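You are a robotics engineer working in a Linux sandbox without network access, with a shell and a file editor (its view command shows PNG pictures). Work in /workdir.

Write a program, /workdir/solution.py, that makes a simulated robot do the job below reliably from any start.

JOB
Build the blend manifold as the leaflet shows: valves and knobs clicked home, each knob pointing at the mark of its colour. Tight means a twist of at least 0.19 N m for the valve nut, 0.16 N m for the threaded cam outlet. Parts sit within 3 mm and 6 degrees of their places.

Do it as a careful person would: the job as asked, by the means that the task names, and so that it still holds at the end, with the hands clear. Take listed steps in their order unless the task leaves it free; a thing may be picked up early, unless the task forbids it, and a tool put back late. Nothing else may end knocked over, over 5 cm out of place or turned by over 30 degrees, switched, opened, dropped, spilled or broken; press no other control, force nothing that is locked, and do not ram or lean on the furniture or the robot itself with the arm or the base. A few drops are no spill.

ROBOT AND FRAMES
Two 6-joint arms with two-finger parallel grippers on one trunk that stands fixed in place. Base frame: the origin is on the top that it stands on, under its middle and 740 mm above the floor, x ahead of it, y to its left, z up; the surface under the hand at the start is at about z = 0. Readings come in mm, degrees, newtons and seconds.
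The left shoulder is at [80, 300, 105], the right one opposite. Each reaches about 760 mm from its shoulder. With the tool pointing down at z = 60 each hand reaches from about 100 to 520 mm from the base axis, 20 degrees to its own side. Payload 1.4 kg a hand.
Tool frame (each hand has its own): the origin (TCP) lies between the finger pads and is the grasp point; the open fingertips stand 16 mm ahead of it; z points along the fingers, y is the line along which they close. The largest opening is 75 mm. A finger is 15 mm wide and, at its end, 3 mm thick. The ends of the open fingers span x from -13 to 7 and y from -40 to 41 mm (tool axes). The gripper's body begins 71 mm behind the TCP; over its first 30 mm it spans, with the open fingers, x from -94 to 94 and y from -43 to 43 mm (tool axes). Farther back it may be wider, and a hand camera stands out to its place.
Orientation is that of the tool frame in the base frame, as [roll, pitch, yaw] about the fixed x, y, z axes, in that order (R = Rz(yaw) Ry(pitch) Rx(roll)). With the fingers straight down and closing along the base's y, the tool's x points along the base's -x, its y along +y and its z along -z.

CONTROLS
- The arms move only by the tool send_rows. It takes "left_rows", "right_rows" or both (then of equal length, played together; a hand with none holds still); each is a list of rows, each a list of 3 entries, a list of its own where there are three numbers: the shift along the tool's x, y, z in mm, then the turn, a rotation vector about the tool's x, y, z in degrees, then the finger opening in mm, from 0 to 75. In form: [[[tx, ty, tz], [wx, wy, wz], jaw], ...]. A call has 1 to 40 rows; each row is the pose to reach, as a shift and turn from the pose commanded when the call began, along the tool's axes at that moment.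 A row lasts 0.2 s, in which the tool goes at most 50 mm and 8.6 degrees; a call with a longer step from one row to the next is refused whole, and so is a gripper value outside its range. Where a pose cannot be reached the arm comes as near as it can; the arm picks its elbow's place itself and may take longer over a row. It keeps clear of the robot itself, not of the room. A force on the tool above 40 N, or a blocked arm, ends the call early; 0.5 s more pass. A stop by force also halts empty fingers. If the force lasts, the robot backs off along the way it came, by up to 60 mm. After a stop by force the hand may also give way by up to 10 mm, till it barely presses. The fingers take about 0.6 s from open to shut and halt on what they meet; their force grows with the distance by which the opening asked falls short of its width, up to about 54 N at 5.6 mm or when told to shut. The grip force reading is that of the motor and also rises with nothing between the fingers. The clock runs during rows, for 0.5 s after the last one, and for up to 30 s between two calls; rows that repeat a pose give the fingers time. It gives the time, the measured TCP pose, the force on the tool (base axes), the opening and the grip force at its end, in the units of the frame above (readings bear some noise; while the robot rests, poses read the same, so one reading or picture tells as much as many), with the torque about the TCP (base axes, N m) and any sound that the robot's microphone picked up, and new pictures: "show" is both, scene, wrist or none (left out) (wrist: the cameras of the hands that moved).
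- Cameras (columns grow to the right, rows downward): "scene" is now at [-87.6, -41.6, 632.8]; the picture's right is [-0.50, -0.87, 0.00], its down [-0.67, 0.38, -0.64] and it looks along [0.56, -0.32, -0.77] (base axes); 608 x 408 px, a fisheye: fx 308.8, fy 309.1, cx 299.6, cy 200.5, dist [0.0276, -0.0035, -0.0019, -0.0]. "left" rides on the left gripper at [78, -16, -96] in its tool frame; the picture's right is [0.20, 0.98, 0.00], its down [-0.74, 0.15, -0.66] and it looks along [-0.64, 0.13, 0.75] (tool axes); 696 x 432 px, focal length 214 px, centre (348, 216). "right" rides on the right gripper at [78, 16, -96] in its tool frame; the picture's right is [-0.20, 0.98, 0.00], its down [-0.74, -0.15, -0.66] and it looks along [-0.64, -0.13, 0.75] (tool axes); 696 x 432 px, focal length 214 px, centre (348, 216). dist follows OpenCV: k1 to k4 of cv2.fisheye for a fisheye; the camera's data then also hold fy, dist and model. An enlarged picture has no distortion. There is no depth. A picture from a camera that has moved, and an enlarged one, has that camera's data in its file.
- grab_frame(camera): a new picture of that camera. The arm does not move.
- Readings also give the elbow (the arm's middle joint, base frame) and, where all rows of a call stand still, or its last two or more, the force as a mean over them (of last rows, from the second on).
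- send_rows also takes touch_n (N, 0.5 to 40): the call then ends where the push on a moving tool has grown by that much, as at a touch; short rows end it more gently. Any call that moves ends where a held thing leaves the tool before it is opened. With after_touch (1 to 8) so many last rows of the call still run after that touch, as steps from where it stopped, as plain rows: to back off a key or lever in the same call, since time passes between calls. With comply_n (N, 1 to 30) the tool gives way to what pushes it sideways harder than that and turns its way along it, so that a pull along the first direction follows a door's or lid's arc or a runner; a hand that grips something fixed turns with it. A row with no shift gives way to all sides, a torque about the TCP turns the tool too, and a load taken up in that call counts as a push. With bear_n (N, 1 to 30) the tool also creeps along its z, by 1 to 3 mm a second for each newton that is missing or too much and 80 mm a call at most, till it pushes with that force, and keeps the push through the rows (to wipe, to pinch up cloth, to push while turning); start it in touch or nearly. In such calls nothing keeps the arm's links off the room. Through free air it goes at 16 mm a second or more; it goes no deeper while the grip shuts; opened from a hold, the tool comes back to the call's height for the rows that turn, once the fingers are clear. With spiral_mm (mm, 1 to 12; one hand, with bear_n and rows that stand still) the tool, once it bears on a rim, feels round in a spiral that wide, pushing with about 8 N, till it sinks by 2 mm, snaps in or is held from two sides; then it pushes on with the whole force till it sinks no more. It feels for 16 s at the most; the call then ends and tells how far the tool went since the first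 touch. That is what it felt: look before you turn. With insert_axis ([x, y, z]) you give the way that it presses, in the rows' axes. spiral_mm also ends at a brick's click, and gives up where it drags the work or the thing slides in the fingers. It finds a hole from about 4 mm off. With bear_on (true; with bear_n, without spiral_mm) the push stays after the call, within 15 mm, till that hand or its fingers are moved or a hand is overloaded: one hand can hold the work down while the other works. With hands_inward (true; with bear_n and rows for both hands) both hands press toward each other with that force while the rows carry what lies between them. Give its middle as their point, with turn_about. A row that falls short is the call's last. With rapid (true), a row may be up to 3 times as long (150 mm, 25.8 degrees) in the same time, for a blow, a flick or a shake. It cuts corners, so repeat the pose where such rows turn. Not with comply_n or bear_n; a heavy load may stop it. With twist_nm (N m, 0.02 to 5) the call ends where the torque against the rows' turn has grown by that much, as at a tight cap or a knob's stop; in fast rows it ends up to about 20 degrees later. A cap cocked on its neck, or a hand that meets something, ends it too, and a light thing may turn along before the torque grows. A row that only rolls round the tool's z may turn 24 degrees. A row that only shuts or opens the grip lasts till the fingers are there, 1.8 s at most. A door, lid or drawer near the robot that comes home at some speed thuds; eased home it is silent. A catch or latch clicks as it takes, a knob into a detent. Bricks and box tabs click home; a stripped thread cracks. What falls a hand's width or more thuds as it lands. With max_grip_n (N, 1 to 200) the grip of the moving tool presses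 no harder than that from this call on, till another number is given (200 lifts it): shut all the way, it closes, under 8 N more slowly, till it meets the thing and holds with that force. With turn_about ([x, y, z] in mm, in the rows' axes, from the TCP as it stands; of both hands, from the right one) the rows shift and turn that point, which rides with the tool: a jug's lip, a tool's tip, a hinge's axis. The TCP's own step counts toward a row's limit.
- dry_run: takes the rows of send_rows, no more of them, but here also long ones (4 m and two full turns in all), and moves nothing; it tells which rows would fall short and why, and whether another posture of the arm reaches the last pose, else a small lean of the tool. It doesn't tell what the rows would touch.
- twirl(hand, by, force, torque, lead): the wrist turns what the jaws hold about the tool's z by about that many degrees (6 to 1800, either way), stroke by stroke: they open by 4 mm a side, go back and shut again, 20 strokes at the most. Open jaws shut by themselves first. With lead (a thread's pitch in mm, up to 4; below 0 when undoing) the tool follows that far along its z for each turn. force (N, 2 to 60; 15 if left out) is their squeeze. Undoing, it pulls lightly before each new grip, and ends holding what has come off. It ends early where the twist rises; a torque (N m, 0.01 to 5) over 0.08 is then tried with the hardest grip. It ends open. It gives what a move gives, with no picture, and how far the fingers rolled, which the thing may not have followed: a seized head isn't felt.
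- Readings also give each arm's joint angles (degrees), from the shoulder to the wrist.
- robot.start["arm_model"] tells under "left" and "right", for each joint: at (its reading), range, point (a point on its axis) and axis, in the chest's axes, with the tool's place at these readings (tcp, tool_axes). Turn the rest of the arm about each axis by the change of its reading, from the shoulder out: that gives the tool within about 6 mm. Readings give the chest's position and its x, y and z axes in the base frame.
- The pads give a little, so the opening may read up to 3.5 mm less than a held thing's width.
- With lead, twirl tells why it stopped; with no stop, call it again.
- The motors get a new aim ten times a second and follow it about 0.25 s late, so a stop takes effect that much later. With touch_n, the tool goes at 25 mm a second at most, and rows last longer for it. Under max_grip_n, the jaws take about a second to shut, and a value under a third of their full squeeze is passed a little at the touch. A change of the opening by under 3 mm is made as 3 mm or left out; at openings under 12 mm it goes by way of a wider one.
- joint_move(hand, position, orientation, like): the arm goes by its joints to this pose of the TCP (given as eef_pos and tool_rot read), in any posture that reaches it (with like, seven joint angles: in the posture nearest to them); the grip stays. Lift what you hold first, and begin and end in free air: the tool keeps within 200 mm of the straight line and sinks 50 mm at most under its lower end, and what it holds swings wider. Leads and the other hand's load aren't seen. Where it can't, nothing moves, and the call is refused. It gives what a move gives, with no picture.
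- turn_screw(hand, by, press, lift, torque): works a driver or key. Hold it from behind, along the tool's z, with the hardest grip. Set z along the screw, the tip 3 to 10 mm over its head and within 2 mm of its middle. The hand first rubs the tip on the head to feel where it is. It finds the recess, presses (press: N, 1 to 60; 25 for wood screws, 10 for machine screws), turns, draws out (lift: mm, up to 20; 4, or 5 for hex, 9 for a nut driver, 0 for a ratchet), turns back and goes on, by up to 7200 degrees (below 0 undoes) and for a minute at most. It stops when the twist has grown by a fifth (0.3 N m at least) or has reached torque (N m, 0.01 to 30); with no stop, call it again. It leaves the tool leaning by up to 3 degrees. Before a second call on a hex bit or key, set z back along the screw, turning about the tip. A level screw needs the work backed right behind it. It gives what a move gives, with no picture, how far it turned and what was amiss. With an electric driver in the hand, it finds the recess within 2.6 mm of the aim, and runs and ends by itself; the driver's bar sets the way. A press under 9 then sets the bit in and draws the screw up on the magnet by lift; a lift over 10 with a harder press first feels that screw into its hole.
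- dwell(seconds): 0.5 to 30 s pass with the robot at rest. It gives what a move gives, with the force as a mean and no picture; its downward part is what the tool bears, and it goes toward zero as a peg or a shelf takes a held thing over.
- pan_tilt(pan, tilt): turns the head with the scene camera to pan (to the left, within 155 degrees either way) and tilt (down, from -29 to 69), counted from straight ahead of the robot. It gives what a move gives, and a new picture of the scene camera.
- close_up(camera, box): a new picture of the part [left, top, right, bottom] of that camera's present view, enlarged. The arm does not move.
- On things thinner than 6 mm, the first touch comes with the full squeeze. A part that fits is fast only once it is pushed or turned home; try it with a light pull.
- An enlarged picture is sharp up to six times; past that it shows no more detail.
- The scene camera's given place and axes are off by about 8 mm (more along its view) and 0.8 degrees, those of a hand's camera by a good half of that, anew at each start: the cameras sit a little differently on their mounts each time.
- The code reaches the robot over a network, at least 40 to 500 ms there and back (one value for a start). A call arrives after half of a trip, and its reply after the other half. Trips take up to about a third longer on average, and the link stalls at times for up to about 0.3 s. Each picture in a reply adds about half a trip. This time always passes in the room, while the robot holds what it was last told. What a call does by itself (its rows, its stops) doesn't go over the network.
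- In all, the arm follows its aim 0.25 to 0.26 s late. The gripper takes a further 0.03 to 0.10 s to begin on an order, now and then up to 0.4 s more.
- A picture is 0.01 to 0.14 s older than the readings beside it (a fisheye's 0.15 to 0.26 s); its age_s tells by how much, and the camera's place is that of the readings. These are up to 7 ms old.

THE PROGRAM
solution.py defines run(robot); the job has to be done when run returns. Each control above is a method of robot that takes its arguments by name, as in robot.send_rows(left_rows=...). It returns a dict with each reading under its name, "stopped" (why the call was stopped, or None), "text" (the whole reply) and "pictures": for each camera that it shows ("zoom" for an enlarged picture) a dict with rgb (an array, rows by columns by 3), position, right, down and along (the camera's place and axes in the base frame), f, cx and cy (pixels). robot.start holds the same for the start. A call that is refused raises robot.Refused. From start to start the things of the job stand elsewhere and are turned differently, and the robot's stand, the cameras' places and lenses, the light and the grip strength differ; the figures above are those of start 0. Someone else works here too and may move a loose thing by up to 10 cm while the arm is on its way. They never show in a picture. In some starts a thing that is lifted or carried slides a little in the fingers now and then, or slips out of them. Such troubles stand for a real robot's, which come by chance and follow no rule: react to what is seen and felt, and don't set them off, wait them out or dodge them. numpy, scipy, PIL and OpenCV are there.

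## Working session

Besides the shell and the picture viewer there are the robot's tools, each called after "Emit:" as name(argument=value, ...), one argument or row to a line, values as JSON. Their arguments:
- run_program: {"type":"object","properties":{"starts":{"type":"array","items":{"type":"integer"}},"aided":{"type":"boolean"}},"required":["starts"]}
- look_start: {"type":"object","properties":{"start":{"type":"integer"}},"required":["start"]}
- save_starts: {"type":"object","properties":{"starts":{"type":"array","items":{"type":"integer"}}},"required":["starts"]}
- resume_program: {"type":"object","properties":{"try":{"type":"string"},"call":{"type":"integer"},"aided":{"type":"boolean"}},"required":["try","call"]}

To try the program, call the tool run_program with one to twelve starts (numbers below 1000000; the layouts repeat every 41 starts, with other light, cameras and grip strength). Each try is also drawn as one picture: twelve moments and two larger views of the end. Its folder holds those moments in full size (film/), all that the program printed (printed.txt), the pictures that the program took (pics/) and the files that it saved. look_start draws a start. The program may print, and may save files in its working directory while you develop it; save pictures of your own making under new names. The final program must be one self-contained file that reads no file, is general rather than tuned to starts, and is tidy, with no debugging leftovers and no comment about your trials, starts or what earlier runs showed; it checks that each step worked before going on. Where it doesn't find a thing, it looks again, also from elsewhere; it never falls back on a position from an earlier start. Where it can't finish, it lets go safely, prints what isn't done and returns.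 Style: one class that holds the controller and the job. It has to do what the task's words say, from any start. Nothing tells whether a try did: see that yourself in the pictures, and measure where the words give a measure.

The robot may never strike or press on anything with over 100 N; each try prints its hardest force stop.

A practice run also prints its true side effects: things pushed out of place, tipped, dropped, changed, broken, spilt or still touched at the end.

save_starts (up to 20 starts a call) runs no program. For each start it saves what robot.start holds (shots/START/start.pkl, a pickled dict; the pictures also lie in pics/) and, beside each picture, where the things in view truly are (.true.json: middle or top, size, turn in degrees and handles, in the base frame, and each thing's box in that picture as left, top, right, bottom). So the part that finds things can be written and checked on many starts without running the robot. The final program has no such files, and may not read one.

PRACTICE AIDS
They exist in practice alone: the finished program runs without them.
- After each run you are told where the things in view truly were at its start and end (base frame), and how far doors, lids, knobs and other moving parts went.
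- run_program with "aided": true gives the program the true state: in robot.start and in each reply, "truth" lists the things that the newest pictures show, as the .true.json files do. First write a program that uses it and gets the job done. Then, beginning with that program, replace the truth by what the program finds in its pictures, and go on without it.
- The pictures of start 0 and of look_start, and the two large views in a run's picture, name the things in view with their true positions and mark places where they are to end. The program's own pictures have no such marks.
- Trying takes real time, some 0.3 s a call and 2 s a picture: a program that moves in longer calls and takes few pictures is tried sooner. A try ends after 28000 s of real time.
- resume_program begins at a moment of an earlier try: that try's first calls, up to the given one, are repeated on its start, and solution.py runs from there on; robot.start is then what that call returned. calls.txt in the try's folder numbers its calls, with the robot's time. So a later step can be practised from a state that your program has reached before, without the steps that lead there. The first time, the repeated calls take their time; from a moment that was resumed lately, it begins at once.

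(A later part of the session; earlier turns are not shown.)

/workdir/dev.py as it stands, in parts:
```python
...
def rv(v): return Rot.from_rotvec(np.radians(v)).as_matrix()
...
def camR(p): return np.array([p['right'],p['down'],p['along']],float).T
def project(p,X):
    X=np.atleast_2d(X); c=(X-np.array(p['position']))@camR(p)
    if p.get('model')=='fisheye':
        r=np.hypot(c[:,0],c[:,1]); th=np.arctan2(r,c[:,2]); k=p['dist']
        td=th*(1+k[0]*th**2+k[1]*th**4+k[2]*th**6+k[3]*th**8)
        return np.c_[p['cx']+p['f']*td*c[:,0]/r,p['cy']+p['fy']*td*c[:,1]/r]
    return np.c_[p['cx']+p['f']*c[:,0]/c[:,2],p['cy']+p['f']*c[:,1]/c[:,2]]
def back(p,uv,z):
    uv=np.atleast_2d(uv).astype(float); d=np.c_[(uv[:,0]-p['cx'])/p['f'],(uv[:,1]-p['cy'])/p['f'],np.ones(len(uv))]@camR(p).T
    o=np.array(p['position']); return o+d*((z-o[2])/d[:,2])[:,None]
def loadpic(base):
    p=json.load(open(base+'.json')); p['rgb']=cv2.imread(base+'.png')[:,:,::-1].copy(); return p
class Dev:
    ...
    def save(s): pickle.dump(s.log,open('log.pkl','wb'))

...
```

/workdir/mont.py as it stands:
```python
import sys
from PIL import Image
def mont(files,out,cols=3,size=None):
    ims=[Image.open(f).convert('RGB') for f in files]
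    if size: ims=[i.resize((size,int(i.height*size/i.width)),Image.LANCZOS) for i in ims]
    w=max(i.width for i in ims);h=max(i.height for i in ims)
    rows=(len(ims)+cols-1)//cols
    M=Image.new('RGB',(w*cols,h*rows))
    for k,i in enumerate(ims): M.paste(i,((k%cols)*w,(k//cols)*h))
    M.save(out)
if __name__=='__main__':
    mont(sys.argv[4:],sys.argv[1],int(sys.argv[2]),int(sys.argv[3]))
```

Emit:
run_program(
  starts=[0,7,12],
  aided=true,
)

```text
start 0: the program ran to its end; ended at 248 s after 224 calls; force stops 0; side effects: none; picture: runs/007_start0/film.png
truly, at the start (base frame, mm): check ball middle [476.0, 63.0, 8.0], turned -139.0 degrees; metering valve middle [304.0, 201.0, 14.0], turned 130.0 degrees; valve nut middle [337.0, -437.0, 9.0], turned 37.0 degrees; blue knob middle [281.0, -708.0, 10.0], turned 76.0 degrees; metering valve middle [411.0, 132.0, 14.0], turned -174.0 degrees; valve nut middle [423.0, -329.0, 9.0], turned 15.0 degrees; yellow knob middle [194.0, -427.0, 10.0], turned 56.0 degrees; metering valve middle [301.0, 74.0, 23.0], turned -61.0 degrees; valve nut middle [242.0, -505.0, 9.0], turned -99.0 degrees; green knob middle [340.0, -527.0, 10.0], turned 165.0 degrees; threaded cam outlet middle [391.0, 203.0, 14.0], turned 97.0 degrees; manifold parts board middle [253.0, 111.0, 9.0], turned -95.0 degrees; leaflet middle [581.0, -203.0, 133.0], turned -90.0 degrees
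truly, at the end (base frame, mm): metering valve middle [304.0, 201.0, 14.0], turned 130.0 degrees; valve nut middle [337.0, -437.0, 9.0], turned 37.0 degrees; blue knob middle [281.0, -708.0, 10.0], turned 76.0 degrees; metering valve middle [411.0, 132.0, 14.0], turned -174.0 degrees; valve nut middle [423.0, -329.0, 9.0], turned 15.0 degrees; yellow knob middle [194.0, -427.0, 10.0], turned 56.0 degrees; metering valve middle [301.0, 74.0, 23.0], turned -61.0 degrees; valve nut middle [242.0, -505.0, 9.0], turned -99.0 degrees; green knob middle [340.0, -527.0, 10.0], turned 165.0 degrees; threaded cam outlet middle [391.0, 203.0, 14.0], turned 97.0 degrees; manifold parts board middle [253.0, 111.0, 9.0], turned -95.0 degrees; leaflet middle [581.0, -203.0, 133.0], turned -90.0 degrees

start 7: the program ran to its end; ended at 293 s after 224 calls; force stops 0; side effects: none; picture: runs/007_start7/film.png
truly, at the start (base frame, mm): check ball middle [403.0, 162.0, 8.0], turned -73.0 degrees; check ball middle [466.0, -106.0, 8.0], turned -56.0 degrees; metering valve middle [141.0, 192.0, 14.0], turned 13.0 degrees; valve nut middle [329.0, -581.0, 9.0], turned -74.0 degrees; blue knob middle [314.0, -666.0, 10.0], turned -123.0 degrees; metering valve middle [272.0, 113.0, 14.0], turned -173.0 degrees; valve nut middle [214.0, -605.0, 9.0], turned 63.0 degrees; yellow knob middle [419.0, -484.0, 10.0], turned -125.0 degrees; metering valve middle [291.0, 7.0, 11.0], turned 104.0 degrees; green knob middle [370.0, -414.0, 10.0], turned -108.0 degrees; threaded cam outlet middle [406.0, -90.0, 14.0], turned -130.0 degrees; leaflet middle [602.0, -236.0, 133.0], turned -90.0 degrees; manifold parts board middle [189.0, 110.0, 9.0], turned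 -105.0 degrees
truly, at the end (base frame, mm): check ball middle [154.0, -169.0, 8.0], turned -149.0 degrees; check ball middle [403.0, 162.0, 8.0], turned -73.0 degrees; check ball middle [466.0, -106.0, 8.0], turned -56.0 degrees; metering valve middle [141.0, 192.0, 14.0], turned 13.0 degrees; valve nut middle [329.0, -581.0, 9.0], turned -74.0 degrees; blue knob middle [314.0, -666.0, 10.0], turned -123.0 degrees; metering valve middle [272.0, 113.0, 14.0], turned -173.0 degrees; valve nut middle [214.0, -605.0, 9.0], turned 63.0 degrees; yellow knob middle [419.0, -484.0, 10.0], turned -125.0 degrees; metering valve middle [291.0, 7.0, 11.0], turned 104.0 degrees; valve nut middle [146.0, -333.0, 9.0], turned -90.0 degrees; green knob middle [370.0, -414.0, 10.0], turned -108.0 degrees; threaded cam outlet middle [406.0, -90.0, 14.0], turned -130.0 degrees; manifold parts board middle [189.0, 110.0, 9.0], turned -105.0 degrees; leaflet middle [602.0, -236.0, 133.0], turned -90.0 degrees

start 12: the program ran to its end; ended at 215 s after 224 calls; force stops 0; side effects: none; picture: runs/007_start12/film.png
truly, at the start (base frame, mm): check ball middle [430.0, 1.0, 8.0], turned -120.0 degrees; check ball middle [380.0, -119.0, 8.0], turned 144.0 degrees; metering valve middle [211.0, 176.0, 14.0], turned -41.0 degrees; valve nut middle [195.0, -310.0, 9.0], turned -162.0 degrees; blue knob middle [283.0, -689.0, 10.0], turned 81.0 degrees; metering valve middle [398.0, 151.0, 14.0], turned -172.0 degrees; valve nut middle [122.0, -598.0, 9.0], turned -70.0 degrees; yellow knob middle [285.0, -482.0, 10.0], turned 136.0 degrees; metering valve middle [180.0, 53.0, 23.0], turned -32.0 degrees; valve nut middle [201.0, -668.0, 9.0], turned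 28.0 degrees; green knob middle [306.0, -567.0, 10.0], turned -9.0 degrees; threaded cam outlet middle [426.0, -295.0, 14.0], turned -59.0 degrees; leaflet middle [592.0, -182.0, 133.0], turned -91.0 degrees; manifold parts board middle [210.0, 82.0, 9.0], turned -78.0 degrees
truly, at the end (base frame, mm): check ball middle [430.0, 1.0, 8.0], turned -120.0 degrees; check ball middle [380.0, -119.0, 8.0], turned 144.0 degrees; check ball middle [349.0, -3.0, 8.0], turned -59.0 degrees; metering valve middle [211.0, 176.0, 14.0], turned -41.0 degrees; valve nut middle [195.0, -310.0, 9.0], turned -162.0 degrees; blue knob middle [283.0, -689.0, 10.0], turned 81.0 degrees; metering valve middle [398.0, 151.0, 14.0], turned -172.0 degrees; valve nut middle [122.0, -598.0, 9.0], turned -70.0 degrees; yellow knob middle [285.0, -482.0, 10.0], turned 136.0 degrees; metering valve middle [180.0, 53.0, 23.0], turned -32.0 degrees; valve nut middle [201.0, -668.0, 9.0], turned 28.0 degrees; green knob middle [306.0, -567.0, 10.0], turned -9.0 degrees; threaded cam outlet middle [426.0, -295.0, 14.0], turned -59.0 degrees; manifold parts board middle [210.0, 82.0, 9.0], turned -78.0 degrees; leaflet middle [592.0, -182.0, 133.0], turned -91.0 degrees
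```

```bash
cd /workdir; cat > t1.py <<'EOF'
from dev import *
from scipy.optimize import least_squares
np.set_printoptions(precision=1,suppress=True,linewidth=150)
p6=loadpic('runs/001_start0/pics/006_zoom'); p7=loadpic('runs/001_start0/pics/007_zoom')
obs=[(p7,[356,53],[476,63,8]),(p7,[482,105],[388,-2,8]),(p7,[565,269],[246,-10,8]),(p6,[44,516],[246,-10,8]),(p6,[383,88],[423,-329,18]),(p6,[577,107],[337,-437,18])]
def adj(p,x):
    q=dict(p); R=rv(x[3:]); q['position']=np.array(p['position'])+x[:3]
    for k in('right','down','along'): q[k]=R@p[k]
    return q
f=lambda x: np.r_[np.concatenate([project(adj(p,x),X)[0]-uv for p,uv,X in obs]),x[:3]/8,x[3:]/.8]
r=least_squares(f,np.zeros(6)); print(r.x,r.fun)
p=adj(p6,r.x)
print(back(p,[[130,328],[248,273],[359,218]],62),back(p,[[461,187],[42,313],[469,122],[543,215],[103,437]],48),back(p,[[12,352],[77,502],[578,246]],5))
print(back(p,[[155,372],[137,409],[187,388],[274,316],[260,351],[307,330],[385,261],[374,294],[417,275]],48))
EOF
python3 t1.py; python3 mont.py m1.png 4 450 $(ls runs/007_start7/pics/*right.png | head -9 | tail -8) $(ls runs/007_start7/pics/*left.png | tail -4)
```

```text
[ 0.8  2.3  3.1  0.3 -0.3 -0.5] [-0.1  0.3  0.3 -0.4 -0.4  0.2  0.2 -0.2 -0.4 -0.2  0.3  0.2  0.1  0.3  0.4  0.4 -0.4 -0.6]
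[[ 298.5  -92.4   62. ]
 [ 298.4 -166.2   62. ]
 [ 300.5 -241.7   62. ]] [[ 298.5 -314.1   48. ]
 [ 343.6  -53.4   48. ]
 [ 342.2 -348.4   48. ]
 [ 253.9 -345.8   48. ]
 [ 251.2  -54.7   48. ]] [[ 357.5  -29.     5. ]
 [ 246.   -28.5    5. ]
 [ 246.4 -373.1    5. ]]
[[ 273.9  -94.7   48. ]
 [ 257.5  -77.    48. ]
 [ 255.4 -106.    48. ]
 [ 272.9 -169.    48. ]
 [ 256.  -151.6   48. ]
 [ 254.8 -181.1   48. ]
 [ 273.7 -244.1   48. ]
 [ 256.6 -226.6   48. ]
 [ 255.2 -255.4   48. ]]
```

View /workdir/m1.png

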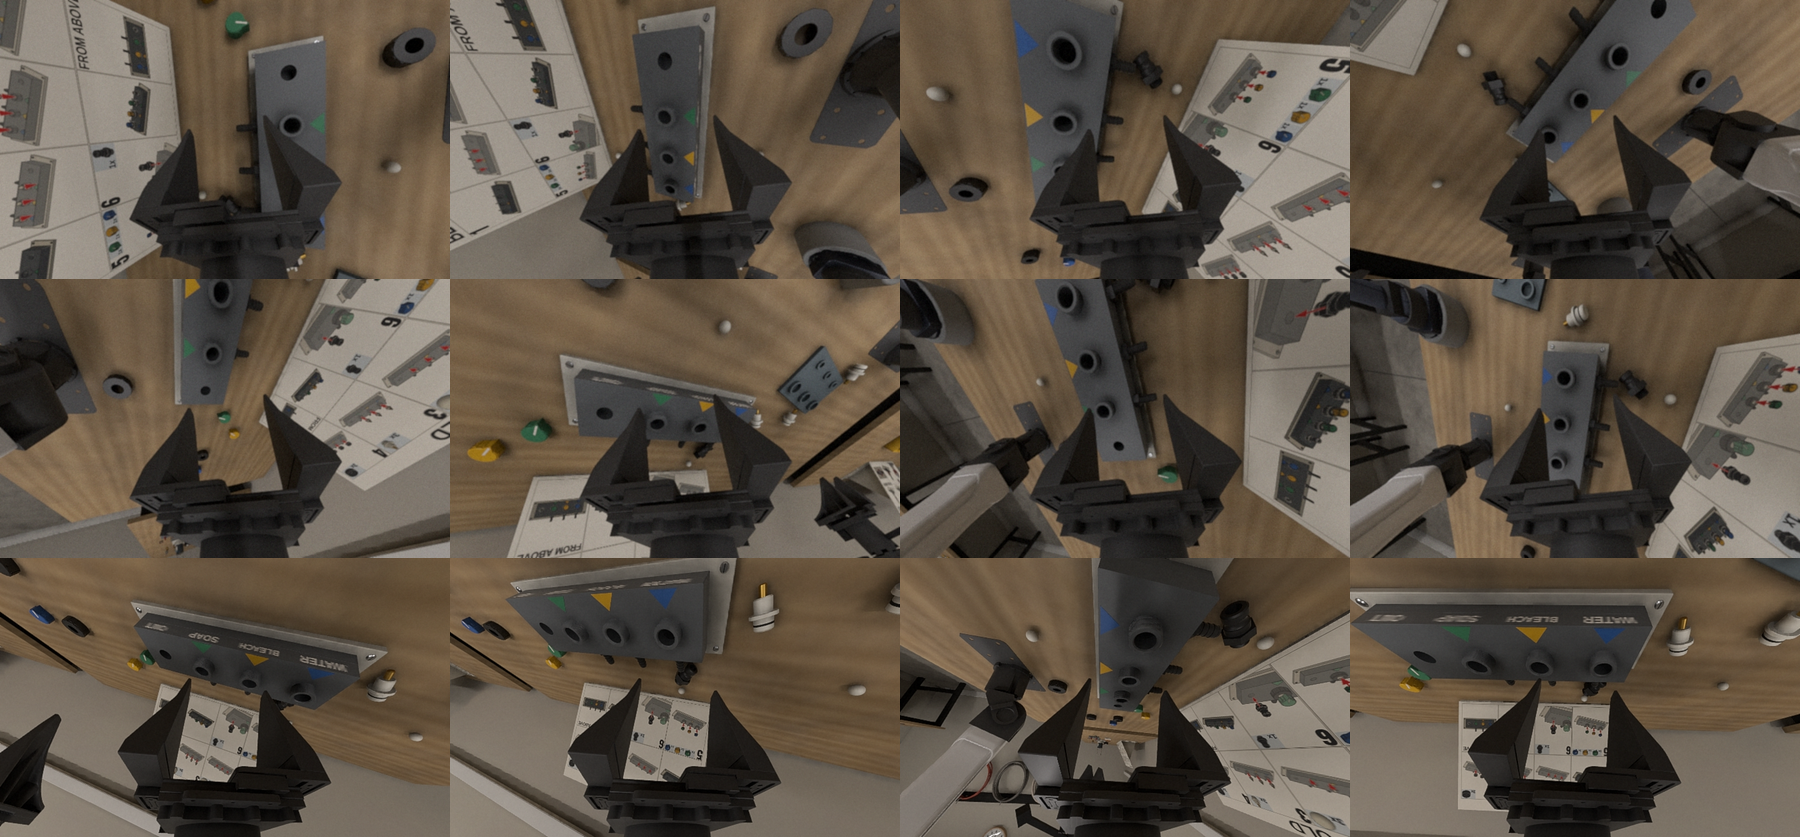

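```bash
cd /workdir; cat > t2.py <<'EOF'
from dev import *
np.set_printoptions(precision=2,suppress=True,linewidth=170)
# log colours relative to wood, in scene pictures
def chroma(c):
    l=np.log(c+4.0); return np.stack([l.mean(-1),l[...,0]-l[...,2],l[...,1]-(l[...,0]+l[...,2])/2],-1)
for s in range(0,30):
    st=pickle.load(open(f'shots/{s}/start.pkl','rb'))
    out=f'{s:2d}'
    for cam in ('scene','right'):
        p=st['pictures'][cam]; im=p['rgb'].astype(np.float32); C=chroma(im); H,W=im.shape[:2]
        g=np.array([[x,y,0] for x in range(150,500,10) for y in range(-550,250,10)],float); uv=project(p,g); ok=(uv[:,0]>0)&(uv[:,0]<W-1)&(uv[:,1]>0)&(uv[:,1]<(H-1 if cam=='scene' else 170))&((g-p['position'])@p['along']>30)
        v=C[uv[ok,1].astype(int),uv[ok,0].astype(int)]; v=v[v[:,1]>np.percentile(v[:,1],90)-.2]; w=np.median(v,0)
        out+=f' {cam[0]} wood{w} sd{v.std(0)}'
        T=json.load(open(f'shots/{s}/pics/000_{cam}.true.json'))['things']
        for nm in (('leaflet',) if cam=='scene' else ('yellow knob','green knob','blue knob','valve nut')):
            for t in T:
                if t['name']==nm and 'box' in t:
                    b=t['box']; cx,cy=(b[0]+b[2])/2,(b[1]+b[3])/2; hw,hh=(b[2]-b[0])/3,(b[3]-b[1])/3
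                    v=C[int(cy-hh):int(cy+hh)+1,int(cx-hw):int(cx+hw)+1].reshape(-1,3); out+=f' {nm[0]}{np.median(v,0)-w}'; break
    print(out)
EOF
python3 t2.py
```

```text
 0 s wood[4.52 0.45 0.07] sd[0.19 0.05 0.02] l[ 0.56 -0.37 -0.04] r wood[4.62 0.5  0.07] sd[0.27 0.08 0.03] y[0.19 0.59 0.25] g[-0.22 -0.66  0.38] b[-0.21 -1.28 -0.07] v[-0.86 -0.35 -0.03]
 1 s wood[4.58 0.55 0.08] sd[0.15 0.05 0.02] r wood[4.61 0.6  0.07] sd[0.1  0.04 0.02] y[-0.18  1.35  0.59] g[-0.21 -0.72  0.38] b[-0.56 -1.32 -0.07] v[-1.1  -0.31 -0.04]
 2 s wood[4.64 0.63 0.08] sd[0.17 0.1  0.04] l[ 0.41 -0.38 -0.04] r wood[4.79 0.53 0.08] sd[0.21 0.03 0.01] y[-0.09  1.25  0.55] g[-0.19 -0.69  0.39] v[-0.97 -0.33 -0.03]
 3 s wood[4.67 0.57 0.08] sd[0.22 0.1  0.04] l[nan nan nan] r wood[4.65 0.57 0.07] sd[0.38 0.19 0.08] y[-0.    1.26  0.56] g[-0.18 -0.73  0.4 ] b[-0.18 -1.33 -0.07] v[-0.74 -0.37 -0.04]
 4 s wood[4.62 0.57 0.08] sd[0.18 0.1  0.04] l[nan nan nan] r wood[4.28 0.66 0.08] sd[0.32 0.06 0.02] y[-0.16  1.39  0.62] g[-0.24 -0.72  0.41] v[-1.22 -0.32 -0.04]
 5 s wood[4.56 0.5  0.09] sd[0.19 0.1  0.04] r wood[4.89 0.5  0.08] sd[0.17 0.12 0.05] y[-0.38  1.21  0.5 ] g[-0.35 -0.66  0.38] b[-0.29 -1.26 -0.07] v[-0.6  -0.4  -0.04]
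 6 s wood[4.6  0.54 0.06] sd[0.22 0.1  0.04] l[nan nan nan] r wood[4.7  0.53 0.07] sd[0.33 0.08 0.03] g[-0.23 -0.62  0.4 ] v[-0.79 -0.35 -0.04]
 7 s wood[4.52 0.52 0.06] sd[0.14 0.05 0.02] l[ 0.35 -0.37 -0.04] r wood[4.61 0.48 0.05] sd[0.23 0.03 0.02] y[-0.08  1.13  0.48] g[-0.17 -0.66  0.36] b[-1.04 -1.07 -0.08] v[-0.87 -0.36 -0.04]
 8 s wood[4.84 0.48 0.11] sd[0.18 0.05 0.02] l[nan nan nan] r wood[4.77 0.69 0.07] sd[0.16 0.04 0.01] y[-0.2   1.24  0.53] g[-1.14 -0.33  0.36] b[-0.51 -1.26 -0.09] v[-0.87 -0.35 -0.04]
 9 s wood[4.64 0.66 0.07] sd[0.18 0.11 0.04] l[ 0.41 -0.38 -0.04] r wood[4.75 0.64 0.06] sd[0.3  0.17 0.07] y[0.06 1.12 0.49] g[-0.22 -0.67  0.37] b[ 0.06 -1.19 -0.09] v[-0.82 -0.34 -0.03]
10 s wood[4.42 0.46 0.07] sd[0.21 0.09 0.04] l[ 0.34 -0.37 -0.04] r wood[4.45 0.43 0.07] sd[0.3  0.04 0.03] g[-0.17 -0.72  0.39] b[-0.15 -1.37 -0.06]
11 s wood[4.7  0.51 0.05] sd[0.14 0.05 0.02] l[ 0.49 -0.37 -0.04] r wood[4.69 0.41 0.05] sd[0.16 0.09 0.04] y[-0.19  1.11  0.46] g[-0.63 -0.64  0.39] v[-0.58 -0.39 -0.04]
12 s wood[4.57 0.52 0.05] sd[0.14 0.05 0.02] l[ 0.42 -0.37 -0.04] r wood[4.58 0.48 0.07] sd[0.22 0.13 0.05] y[0.03 0.8  0.34] g[-0.26 -0.68  0.38]
13 s wood[4.49 0.6  0.07] sd[0.18 0.05 0.02] l[ 0.38 -0.37 -0.04] r wood[4.58 0.62 0.06] sd[0.32 0.04 0.02] g[-0.1  -0.55  0.37] v[-0.86 -0.31 -0.03]
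14 s wood[4.51 0.54 0.05] sd[0.17 0.11 0.04] l[ 0.32 -0.37 -0.04] r wood[4.48 0.41 0.06] sd[0.26 0.14 0.06] y[0.   1.13 0.48] g[-0.18 -0.69  0.39] b[-0.18 -1.31 -0.07] v[-0.41 -0.44 -0.05]
15 s wood[4.76 0.5  0.09] sd[0.21 0.06 0.02] l[nan nan nan] r wood[4.92 0.51 0.07] sd[0.24 0.11 0.05] y[-0.49  0.77  0.27] g[-0.31 -0.62  0.38] v[-0.41 -0.41 -0.05]
16 s wood[4.43 0.46 0.04] sd[0.19 0.12 0.05] l[ 0.36 -0.36 -0.04] r wood[4.59 0.43 0.04] sd[0.29 0.06 0.03] y[-0.07  1.19  0.52] g[-0.12 -0.72  0.37] v[-0.89 -0.35 -0.03]
17 s wood[4.66 0.59 0.06] sd[0.14 0.06 0.02] l[ 0.46 -0.38 -0.04] r wood[4.67 0.55 0.05] sd[0.28 0.06 0.03] y[-0.09  1.24  0.54] g[-0.39 -0.64  0.38] b[-0.73 -1.23 -0.07] v[-0.92 -0.33 -0.03]
18 s wood[4.55 0.65 0.1 ] sd[0.22 0.06 0.02] l[nan nan nan] r wood[4.68 0.55 0.09] sd[0.28 0.18 0.08] y[-0.05  0.98  0.43] g[-0.23 -0.69  0.39] v[-0.81 -0.37 -0.04]
19 s wood[4.4  0.47 0.05] sd[0.23 0.11 0.05] l[ 0.49 -0.36 -0.04] r wood[4.56 0.46 0.06] sd[0.25 0.03 0.01] g[-0.24 -0.76  0.4 ] b[-0.   -1.17 -0.09] v[-0.94 -0.36 -0.04]
20 s wood[4.65 0.52 0.08] sd[0.15 0.1  0.04] l[ 0.42 -0.37 -0.04] r wood[4.75 0.56 0.07] sd[0.3  0.17 0.07] y[-0.03  1.19  0.53] g[-0.63 -0.58  0.36] v[-0.97 -0.37 -0.04]
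21 s wood[4.56 0.49 0.07] sd[0.19 0.1  0.04] l[ 0.41 -0.37 -0.04] r wood[4.59 0.46 0.08] sd[0.39 0.18 0.08] y[0.   1.17 0.51] g[-0.   -0.64  0.29] v[-1.11 -0.36 -0.04]
22 s wood[4.56 0.69 0.08] sd[0.17 0.1  0.04] l[nan nan nan] r wood[4.57 0.55 0.09] sd[0.25 0.14 0.06] y[0.31 0.7  0.3 ] v[-1.1  -0.24 -0.03]
23 s wood[4.46 0.51 0.08] sd[0.18 0.09 0.04] l[ 0.55 -0.38 -0.04] r wood[4.57 0.52 0.07] sd[0.13 0.03 0.01] y[-0.24  1.33  0.56] b[-0.16 -1.41 -0.05] v[-1.14 -0.29 -0.04]
24 s wood[4.8  0.51 0.08] sd[0.25 0.06 0.02] l[ 0.49 -0.36 -0.04] r wood[4.88 0.56 0.07] sd[0.22 0.11 0.05] y[-0.71  0.25  0.05] g[-0.52 -0.51  0.37] b[-0.53 -1.2  -0.09] v[-0.86 -0.35 -0.04]
25 s wood[4.6  0.54 0.08] sd[0.17 0.07 0.03] l[ 0.36 -0.38 -0.04] r wood[4.63 0.58 0.08] sd[0.28 0.04 0.01] y[-0.1   1.29  0.57] b[-0.34 -1.31 -0.07] v[-0.85 -0.37 -0.03]
26 s wood[4.65 0.49 0.06] sd[0.15 0.08 0.03] l[nan nan nan] r wood[4.7  0.37 0.05] sd[0.29 0.04 0.01] y[0.   1.16 0.49] g[-0.04 -0.7   0.36] b[-0.65 -1.21 -0.07] v[-1.23 -0.2  -0.03]
27 s wood[4.41 0.53 0.09] sd[0.18 0.07 0.03] l[ 0.37 -0.38 -0.04] r wood[4.47 0.54 0.09] sd[0.23 0.04 0.02] y[-0.12  1.22  0.52] g[-0.2  -0.68  0.4 ] b[-0.21 -1.3  -0.07] v[-1.45 -0.03 -0.  ]
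28 s wood[4.51 0.54 0.07] sd[0.18 0.11 0.04] l[ 0.37 -0.38 -0.04] r wood[4.72 0.58 0.07] sd[0.33 0.06 0.02] y[-0.09  1.23  0.54] g[-0.14 -0.71  0.39]
29 s wood[4.63 0.6  0.07] sd[0.2  0.06 0.02] l[ 0.43 -0.37 -0.04] r wood[4.53 0.54 0.06] sd[0.25 0.04 0.01] g[-0.5  -0.62  0.39] b[-0.11 -1.24 -0.07] v[-0.86 -0.37 -0.03]
numpy/_core/fromnumeric.py:3860: RuntimeWarning: Mean of empty slice.
  return _methods._mean(a, axis=axis, dtype=dtype,
numpy/_core/_methods.py:136: RuntimeWarning: invalid value encountered in divide
  ret = um.true_divide(
```

```bash
cd /workdir; cat > t3.py <<'EOF'
from dev import *
import sys
from types import SimpleNamespace as NS
np.set_printoptions(precision=2,suppress=True,linewidth=170)
def chroma(c):
    l=np.log(c.astype(np.float32)+4.0); return np.stack([l.mean(-1),l[...,0]-l[...,2],l[...,1]-(l[...,0]+l[...,2])/2],-1)
def woodref(C):
    v=C[::3,::3].reshape(-1,3); v=v[(v[:,1]>.3)&(v[:,1]<.85)&(v[:,2]>0)&(v[:,2]<.16)&(v[:,0]>3.9)]
    v=v[v[:,1]>np.percentile(v[:,1],85)-.12]
    return np.median(v,0)
for run in ('007_start0','007_start7','007_start12'):
    L=pickle.load(open(f'runs/{run}/log.pkl','rb'))
    for cam in('right','left','scene'):
        w=np.array([woodref(chroma(e['rgb'])) for e in L if e['cam']==cam]); print(run,cam,w.mean(0),w.std(0))
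L=pickle.load(open(f'runs/007_start7/log.pkl','rb'))
ims=[]
for e in (L[2],L[70],L[-3]):
    C=chroma(cv2.GaussianBlur(e['rgb'],(0,0),.7)); C-=woodref(C)
    v=np.concatenate([e['rgb'][:432,:608],np.repeat(np.clip(128+C[:432,:608,0:1]*100,0,255),3,2),np.clip(np.stack([128+C[...,1]*110,128+C[...,2]*250,128-C[...,1]*110],-1),0,255)[:432,:608]],1); ims.append(v.astype(np.uint8))
cv2.imwrite('m1.png',np.concatenate(ims)[:,:,::-1])
e=L[-3]; C=chroma(cv2.GaussianBlur(e['rgb'],(0,0),1)); C-=woodref(C)
from scipy.cluster.vq import kmeans2
c,l=kmeans2(C.reshape(-1,3)[::7]*[.4,1,2],14,minit='++',seed=0); print(np.c_[c/[.4,1,2],np.bincount(l)])
EOF
python3 t3.py
```

```text
007_start0 right [4.56 0.5  0.07] [0.06 0.01 0.  ]
007_start0 left [4.62 0.49 0.07] [0.05 0.01 0.  ]
007_start0 scene [4.56 0.46 0.07] [0.05 0.   0.  ]
007_start7 right [4.5  0.47 0.04] [0.05 0.01 0.  ]
007_start7 left [4.47 0.51 0.05] [0.06 0.01 0.  ]
007_start7 scene [4.56 0.52 0.06] [0.04 0.   0.  ]
007_start12 right [4.6  0.46 0.07] [0.06 0.01 0.  ]
007_start12 left [4.56 0.51 0.06] [0.05 0.01 0.  ]
007_start12 scene [4.6  0.53 0.05] [0.03 0.   0.  ]
[[    0.48    -0.38    -0.04 10625.  ]
 [   -0.17     0.01     0.    6908.  ]
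 [   -0.95    -0.41    -0.05  4486.  ]
 [   -0.31    -1.19    -0.07    91.  ]
 [   -0.3     -0.51    -0.05  4812.  ]
 [    0.05    -0.03    -0.01  7590.  ]
 [   -0.25     0.44     0.17   114.  ]
 [   -0.33     1.37     0.58    84.  ]
 [    0.05    -0.36    -0.03  3426.  ]
 [   -0.11     0.93     0.39    67.  ]
 [   -0.6     -0.1     -0.01   986.  ]
 [   -0.51    -0.41    -0.05  2529.  ]
 [   -0.41    -0.66     0.34   228.  ]
 [    0.02     0.01     0.   10864.  ]]
```

View /workdir/m1.png

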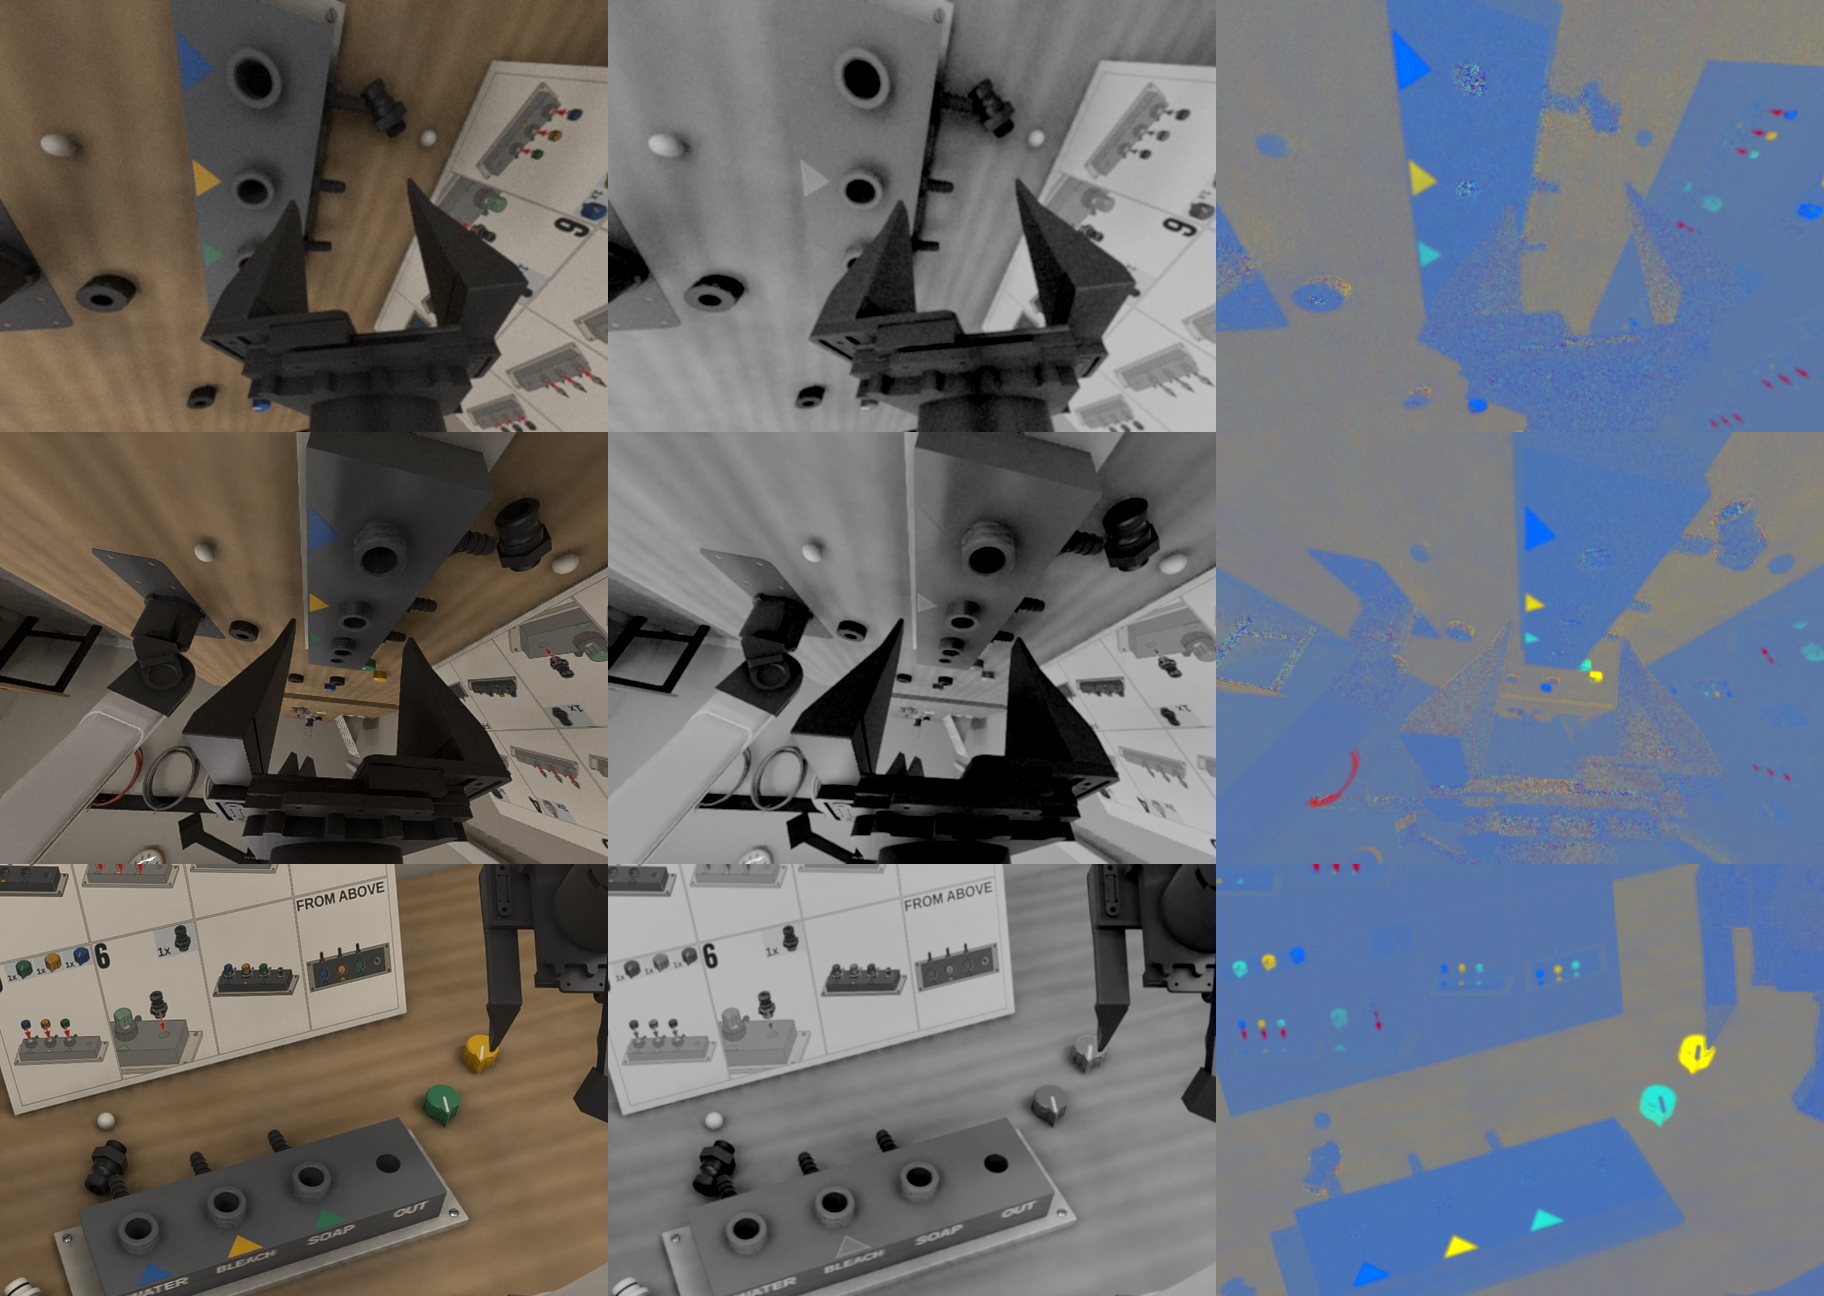

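```bash
cd /workdir; cat > t4.py <<'EOF'
from dev import *
import sys
from scipy.optimize import least_squares
from scipy.sparse import lil_matrix
np.set_printoptions(precision=2,suppress=True,linewidth=170)
def chroma(c):
    l=np.log(c.astype(np.float32)+4.0); return np.stack([l.mean(-1),l[...,0]-l[...,2],l[...,1]-(l[...,0]+l[...,2])/2],-1)
def woodref(C):
    v=C[::3,::3].reshape(-1,3); v=v[(v[:,1]>.3)&(v[:,1]<.85)&(v[:,2]>0)&(v[:,2]<.16)&(v[:,0]>3.9)]
    v=v[v[:,1]>np.percentile(v[:,1],85)-.12]
    return np.median(v,0)
def T4(R,p): T=np.eye(4); T[:3,:3]=R; T[:3,3]=p; return T
def tw(x): return T4(rv(x[3:6]),x[:3])
sig=lambda x: np.clip(.5+x,0,1)
def maps(rgb):
    C=chroma(cv2.GaussianBlur(rgb.astype(np.float32),(0,0),.6)); C-=woodref(C); l,a,g=C[...,0],C[...,1],C[...,2]
    lit=sig((l+1.3)/.4)
    return np.stack([sig((-a-.85)/.5)*lit*sig((.15-g)/.1),sig((a-.35)/1.)*lit,sig((g-.16)/.3)*sig((-a-.2)/.2)*lit,sig((-l-1.0)/.8),sig((-a-.3)/.4)*sig((l+.9)/.4)*sig((.1-l)/.4)],-1)
# dims: top, bosstop, rbore, rhole, ybore0, yhole, xfront,xback,yleft,yright, tri(6), fscale
D0=np.array([47,59,10,10,0,-75,-45,45,37.5,-37.5,-25,-2,-43,14,-43,-15,1.,0,0,0])
def model(D):
    top,bt,rb,rh,xb,yh,xf,xk,yl,yr=D[:10]; tri=D[10:16].reshape(3,2); P=[];N=[];K=[];G=[]
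    def poly(V,z,k,n,g):
        c=V.mean(0)
        for i in range(len(V)):
            a,b=V[i],V[(i+1)%len(V)]; d=(b-a)/np.linalg.norm(b-a); nn=np.array([d[1],-d[0]]); nn*=np.sign(nn@(a-c))
            for t in np.linspace(.15,.85,n) if g<3 else np.linspace(.04,.96,n*(2 if abs(d[1])>.5 else 1)): P.append([*(a+t*(b-a)),z]); N.append([*nn,0]); K.append(k)
    def circ(c,r,k):
        for t in np.arange(16)*np.pi/8: P.append([c[0]+r*np.cos(t),c[1]+r*np.sin(t),c[2]]); N.append([np.cos(t),np.sin(t),0]); K.append(k)
    for i,y in enumerate((112.5,37.5,-37.5)):
        poly(tri+[0,y],top,i,6,0); circ([0,y,bt],rb,3)
    circ([xb,-37.5+yh,top],rh,3)
    poly(np.array([[xf,112.5+yl],[xk,112.5+yl],[xk,-112.5+yr],[xf,-112.5+yr]]),top,4,14,3)
    return np.array(P),np.array(N),np.array(K)
def proj(e,T,P,D=D0):
    c=P@T[:3,:3].T+T[:3,3]; x=c[:,:2]/np.maximum(c[:,2:],5); x=x*(1+D[19]*(x**2).sum(1,keepdims=True))
    return x*e['f']*D[16]+[e['cx']+D[17]-.5,e['cy']+D[18]-.5],c
GM=np.zeros((432,696),np.uint8); cv2.fillPoly(GM,[np.array([[262,165],[300,165],[312,310],[372,310],[385,165],[420,165],[540,280],[520,432],[150,432],[135,280]])],1)
def vis(e,uv,c):
    ok=(uv[:,0]>6)&(uv[:,0]<690)&(uv[:,1]>6)&(uv[:,1]<426)&(c[:,2]>20); i=np.clip(uv.astype(int),0,[695,431]); return ok&(GM[i[:,1],i[:,0]]==0)
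def measure(e,T,D,L):
    P,N,K=model(D); uv,c=proj(e,T,P,D); Tn=np.cross(N,[0,0,1.]); u2,_=proj(e,T,P+Tn*.1,D); u3,_=proj(e,T,P+N*.1,D)
    t=u2-uv; n=np.c_[t[:,1],-t[:,0]]; n/=np.linalg.norm(n,axis=1,keepdims=True)+1e-9; n*=np.sign(((u3-uv)*n).sum(1))[:,None]
    ts=np.arange(-L-2,L+2.01,.5); g=(uv[:,None]+ts[None,:,None]*n[:,None]).astype(np.float32)
    prof=np.stack([cv2.remap(np.ascontiguousarray(e['maps'][...,k]),g[...,0],g[...,1],cv2.INTER_LINEAR) for k in range(5)],-1)[np.arange(len(K)),:,K]
    d=prof[:,:-4]-prof[:,4:]
    if L<=3:
        col=cv2.remap(e['rgbf'],g[...,0],g[...,1],cv2.INTER_CUBIC); d=np.linalg.norm(col[:,:-4]-col[:,4:],axis=2)/60
    tt=ts[2:-2]; i=np.clip(np.argmax(d*np.exp(-.5*(tt/L)**2),1),1,len(tt)-2); r=np.arange(len(K))
    a,b,cc=d[r,i-1],d[r,i],d[r,i+1]; off=tt[i]+.5*np.clip(.5*(a-cc)/np.minimum(a-2*b+cc,-1e-6),-1,1)
    cam=np.linalg.inv(T)[:3,3]; v=cam-P; steep=v[:,2]/np.linalg.norm(v,axis=1)
    ok=vis(e,uv,c)&(b>.2)&((K!=3)|(steep>.72))&(steep>.35)
    return ok,uv+off[:,None]*n,n
def coarse(e,T):
    P,N,K=model(D0); Pi=P-N*2.5; Po=P+N*3; mp=cv2.GaussianBlur(e['maps'][...,:4],(0,0),1.5); mp=np.dstack([mp,e['maps'][...,4]]); rng=np.random.default_rng(0)
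    def sc(x):
        TT=tw(x)@T; s=0
        for Q,sg in((Pi,1),(Po,-1)):
            uv,c=proj(e,TT,Q); ok=vis(e,uv,c); i=uv[ok].astype(int); s+=sg*((mp[i[:,1],i[:,0],K[ok]]-.3)*np.where(K[ok]<3,2,.5)).sum()
        return s
    best=np.zeros(6); bs=sc(best)
    for sd,n in((1,900),(.4,300),(.15,200)):
        c0=best.copy()
        for x in rng.normal(size=(n,6))*sd*[4,4,7,4,4,3]:
            s=sc(c0+x)
            if s>bs: best,bs=c0+x,s
    return tw(best)@T,bs
def fit(e,T,D):
    for L in(8,5,3,2,2):
        ok,m,n=measure(e,T,D,L); P=model(D)[0]
        if ok.sum()<30: return T,0,9
        r=least_squares(lambda x:np.r_[((proj(e,tw(x)@T,P[ok],D)[0]-m[ok])*n[ok]).sum(1),x*.02],np.zeros(6),loss='cauchy',f_scale=L/5); T=tw(r.x)@T
    return T,int((abs(r.fun[:-6])<.6).sum()),np.median(abs(r.fun[:-6]))
if __name__=='__main__':
  allv=[]
  for run,M in(('007_start0',[298,-204,0]),('007_start7',None),('007_start12',None)):
    L=pickle.load(open(f'runs/{run}/log.pkl','rb')); sc=L[-3]; mp=maps(sc['rgb']); tri=[]
    for k in range(3):
        n,lab,st,cen=cv2.connectedComponentsWithStats((mp[...,k]>.5).astype(np.uint8)); c=[(st[i,4],cen[i]) for i in range(1,n) if cen[i][1]>270 and st[i,4]>150 and st[i,4]<700]; tri.append(back(sc,max(c,key=lambda a:a[1][1])[1],47)[0])
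    tri=np.array(tri); d=tri[0]-tri[2]; yaw=np.degrees(np.arctan2(-d[0],d[1])); M=T4(rv([0,0,yaw]),tri[1]-rv([0,0,yaw])@[-37,37,47]); print(run,M[:3,3],yaw,np.linalg.norm(d))
    for e in L[:-3]:
        e['maps']=maps(e['rgb']); e['rgbf']=cv2.GaussianBlur(e['rgb'].astype(np.float32),(0,0),.6); Tc=T4(camR(e),e['position']); Tc[:3,:3]=Rot.from_matrix(Tc[:3,:3]).as_matrix()
        T,s=coarse(e,np.linalg.inv(Tc)@M); T,n,med=fit(e,T,D0); e['T']=T; e['n']=n; e['med']=med; e['M']=M; e['run']=run; e['Tc']=Tc
        e['maps']=e['maps'].astype(np.float16); del e['rgbf']; del e['maps']; allv.append(e)
    print([(e['n'],round(float(e['med']),2)) for e in L[:-3]])
  pickle.dump(allv,open('cal.pkl','wb'))
EOF
time python3 t4.py
```

```text
007_start0 [ 296.02 -204.59    0.  ] 0.8045233757421576 149.09072573463865
[(67, 0.26), (75, 0.38), (68, 0.37), (59, 0.36), (39, 0.42), (52, 0.28), (70, 0.6), (76, 0.43), (61, 0.15), (74, 0.57), (50, 0.38), (92, 0.42), (52, 0.61), (74, 0.42), (66, 0.26), (63, 0.46), (84, 0.45), (46, 0.34), (51, 0.3), (72, 0.45), (81, 0.29), (91, 0.35), (109, 0.36), (96, 0.51), (87, 0.42), (77, 0.41), (64, 0.37), (60, 0.32), (92, 0.42), (87, 0.38), (43, 0.38), (89, 0.33), (86, 0.36), (91, 0.25), (76, 0.38), (96, 0.43), (88, 0.38), (58, 0.43), (42, 0.47), (68, 0.35), (79, 0.27), (52, 0.37), (48, 0.35), (68, 0.31), (52, 0.5), (104, 0.36), (30, 0.22), (80, 0.32), (65, 0.41), (46, 0.29), (65, 0.31), (67, 0.22), (100, 0.35), (87, 0.31), (75, 0.23), (82, 0.38), (77, 0.38), (68, 0.17), (65, 0.47), (73, 0.26), (68, 0.33), (63, 0.58), (57, 0.3), (96, 0.41), (79, 0.37), (69, 0.18), (79, 0.5), (59, 0.45), (73, 0.49), (89, 0.31), (66, 0.36), (51, 0.44)]
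007_start7 [ 301.02 -207.13    0.  ] 0.17384355550403116 150.4993532877506
[(48, 0.29), (88, 0.4), (45, 0.56), (89, 0.44), (66, 0.47), (38, 0.47), (85, 0.52), (85, 0.32), (64, 0.53), (76, 0.49), (89, 0.49), (74, 0.41), (61, 0.58), (57, 0.53), (103, 0.36), (91, 0.33), (91, 0.4), (58, 0.33), (73, 0.4), (65, 0.39), (54, 0.58), (121, 0.34), (75, 0.43), (55, 0.5), (91, 0.34), (51, 0.57), (91, 0.63), (47, 0.19), (74, 0.5), (44, 0.19), (75, 0.32), (68, 0.35), (101, 0.39), (103, 0.26), (78, 0.52), (105, 0.36), (57, 0.45), (47, 0.41), (37, 0.47), (37, 0.22), (99, 0.48), (57, 0.37), (67, 0.36), (85, 0.46), (87, 0.3), (74, 0.25), (70, 0.36), (63, 0.43), (71, 0.31), (55, 0.29), (79, 0.34), (77, 0.38), (61, 0.39), (62, 0.36), (72, 0.46), (66, 0.3), (77, 0.32), (60, 0.38), (43, 0.44), (74, 0.33), (84, 0.3), (70, 0.44), (56, 0.51), (64, 0.34), (65, 0.3), (85, 0.37), (86, 0.45), (57, 0.21), (75, 0.33), (76, 0.58), (77, 0.18), (88, 0.31)]
007_start12 [ 302.08 -199.1     0.  ] 1.143942744235101 146.32991574756758
[(53, 0.37), (83, 0.34), (76, 0.42), (61, 0.34), (36, 0.42), (61, 0.26), (93, 0.48), (76, 0.39), (65, 0.47), (78, 0.37), (86, 0.45), (67, 0.52), (63, 0.43), (74, 0.41), (91, 0.46), (73, 0.29), (42, 0.29), (79, 0.47), (77, 0.34), (90, 0.37), (95, 0.41), (75, 0.4), (79, 0.39), (78, 0.33), (50, 0.46), (84, 0.5), (76, 0.41), (39, 0.11), (82, 0.32), (85, 0.34), (89, 0.17), (82, 0.37), (94, 0.49), (85, 0.43), (57, 0.34), (91, 0.22), (31, 0.19), (72, 0.29), (87, 0.33), (38, 0.19), (30, 0.23), (38, 0.23), (79, 0.38), (83, 0.45), (0, 9.0), (67, 0.39), (57, 0.34), (22, 0.6), (38, 0.19), (44, 0.2), (48, 0.34), (76, 0.37), (0, 9.0), (95, 0.25), (70, 0.19), (61, 0.26), (0, 9.0), (83, 0.24), (49, 0.36), (59, 0.37), (60, 0.29), (69, 0.2), (62, 0.26), (73, 0.45), (52, 0.18), (88, 0.37), (65, 0.39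), (60, 0.39), (89, 0.32), (43, 0.52), (77, 0.49), (70, 0.28)]
real	0m50.485s
user	0m49.549s
sys	0m1.026s
```

```bash
cd /workdir; cat > t5.py <<'EOF'
from t4 import *
V=pickle.load(open('cal.pkl','rb'))
def prep(e): e['maps']=maps(e['rgb']); e['rgbf']=cv2.GaussianBlur(e['rgb'].astype(np.float32),(0,0),.6)
def unprep(e): del e['maps'],e['rgbf']
def bundle(S,D,free,its=(5,3,2)):
    for L in its:
        obs=[]
        for e in S: prep(e); obs.append(measure(e,e['T'],D,L)); unprep(e)
        for it in range(4):
            # schur GN
            H=np.zeros((len(free),)*2); g=np.zeros(len(free)); keep=[]; P0=model(D)[0]; Ds=[]
            for j in free:
                d=D.copy(); st=1e-2 if j not in(16,19) else 1e-4; d[j]+=st; Ds.append((d,model(d)[0],st))
            allr=[]
            for e,(ok,m,n) in zip(S,obs):
                f=lambda T,P,D:((proj(e,T,P[ok],D)[0]-m[ok])*n[ok]).sum(1)
                r=f(e['T'],P0,D); A=np.array([(f(tw(np.eye(6)[i]*1e-3)@e['T'],P0,D)-r)/1e-3 for i in range(6)]).T; B=np.array([(f(e['T'],P,d)-r)/st for d,P,st in Ds]).T
                w=1/(1+(r/(L/6))**2); Ai=np.linalg.inv(A.T@(A*w[:,None])+np.eye(6)*1e-4); AB=A.T@(B*w[:,None]); Ar=A.T@(w*r)
                H+=B.T@(B*w[:,None])-AB.T@Ai@AB; g+=B.T@(w*r)-AB.T@Ai@Ar; keep.append((Ai,AB,Ar)); allr.append(r); e['med']=np.median(abs(r)); e['n']=int((abs(r)<.5).sum()); e['cov']=Ai
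            dd=-np.linalg.solve(H+np.eye(len(free))*1e-3,g); D=D.copy(); D[free]+=dd
            for e,(Ai,AB,Ar) in zip(S,keep): e['T']=tw(-Ai@(Ar+AB@dd))@e['T']
    return D,np.median(abs(np.concatenate(allr)))
S=[e for e in V if e['n']>60]
D,m=bundle(S,D0,[1,2,3,4,5,6,7,8,9,10,11,12,13,14,15]); print(D,m)
for run in('007_start0','007_start7','007_start12'):
  for cam in('right','left'):
    d,m=bundle([e for e in S if e['run']==run and e['cam']==cam],D,[16,17,18,19],(2,)); print(run,cam,np.round(d[16:]*[1000,1,1,1000],2),m)
for e in V:
    prep(e); e['T'],_,_=fit(e,e['T'],D); unprep(e)
bundle(V,D,[2],(2,))
np.save('D.npy',D); pickle.dump(V,open('cal2.pkl','wb'))
e=V[74]; im=cv2.resize(e['rgb'],None,fx=2.5,fy=2.5,interpolation=cv2.INTER_CUBIC)[:,:,::-1].copy()
for u in proj(e,e['T'],model(D)[0],D)[0]: cv2.circle(im,tuple(int(v) for v in (u+.5)*2.5),1,(0,0,255),-1)
cv2.imwrite('m1.png',im[:700,350:1050])
EOF
time python3 t5.py
```

```text
[ 47.    60.78  10.37  10.26   0.2  -72.66 -45.04  45.15  39.8  -30.37 -24.48  -0.03 -42.93  15.35 -42.91 -15.43   1.     0.     0.     0.  ] 0.16980962730020127
007_start0 right [999.15   0.17  -0.41   0.46] 0.16211452248885416
007_start0 left [1001.52   -0.14    0.79    0.29] 0.1554476185126092
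007_start7 right [995.48  -0.56  -0.6   -0.44] 0.22737925898271724
007_start7 left [995.95  -0.06  -1.03   1.17] 0.1459033028654514
007_start12 right [997.83   0.06  -0.09  -0.19] 0.1623994882700358
007_start12 left [999.15  -0.58   0.52  -0.02] 0.159755965507837
real	0m29.293s
user	0m26.734s
sys	0m2.722s
```

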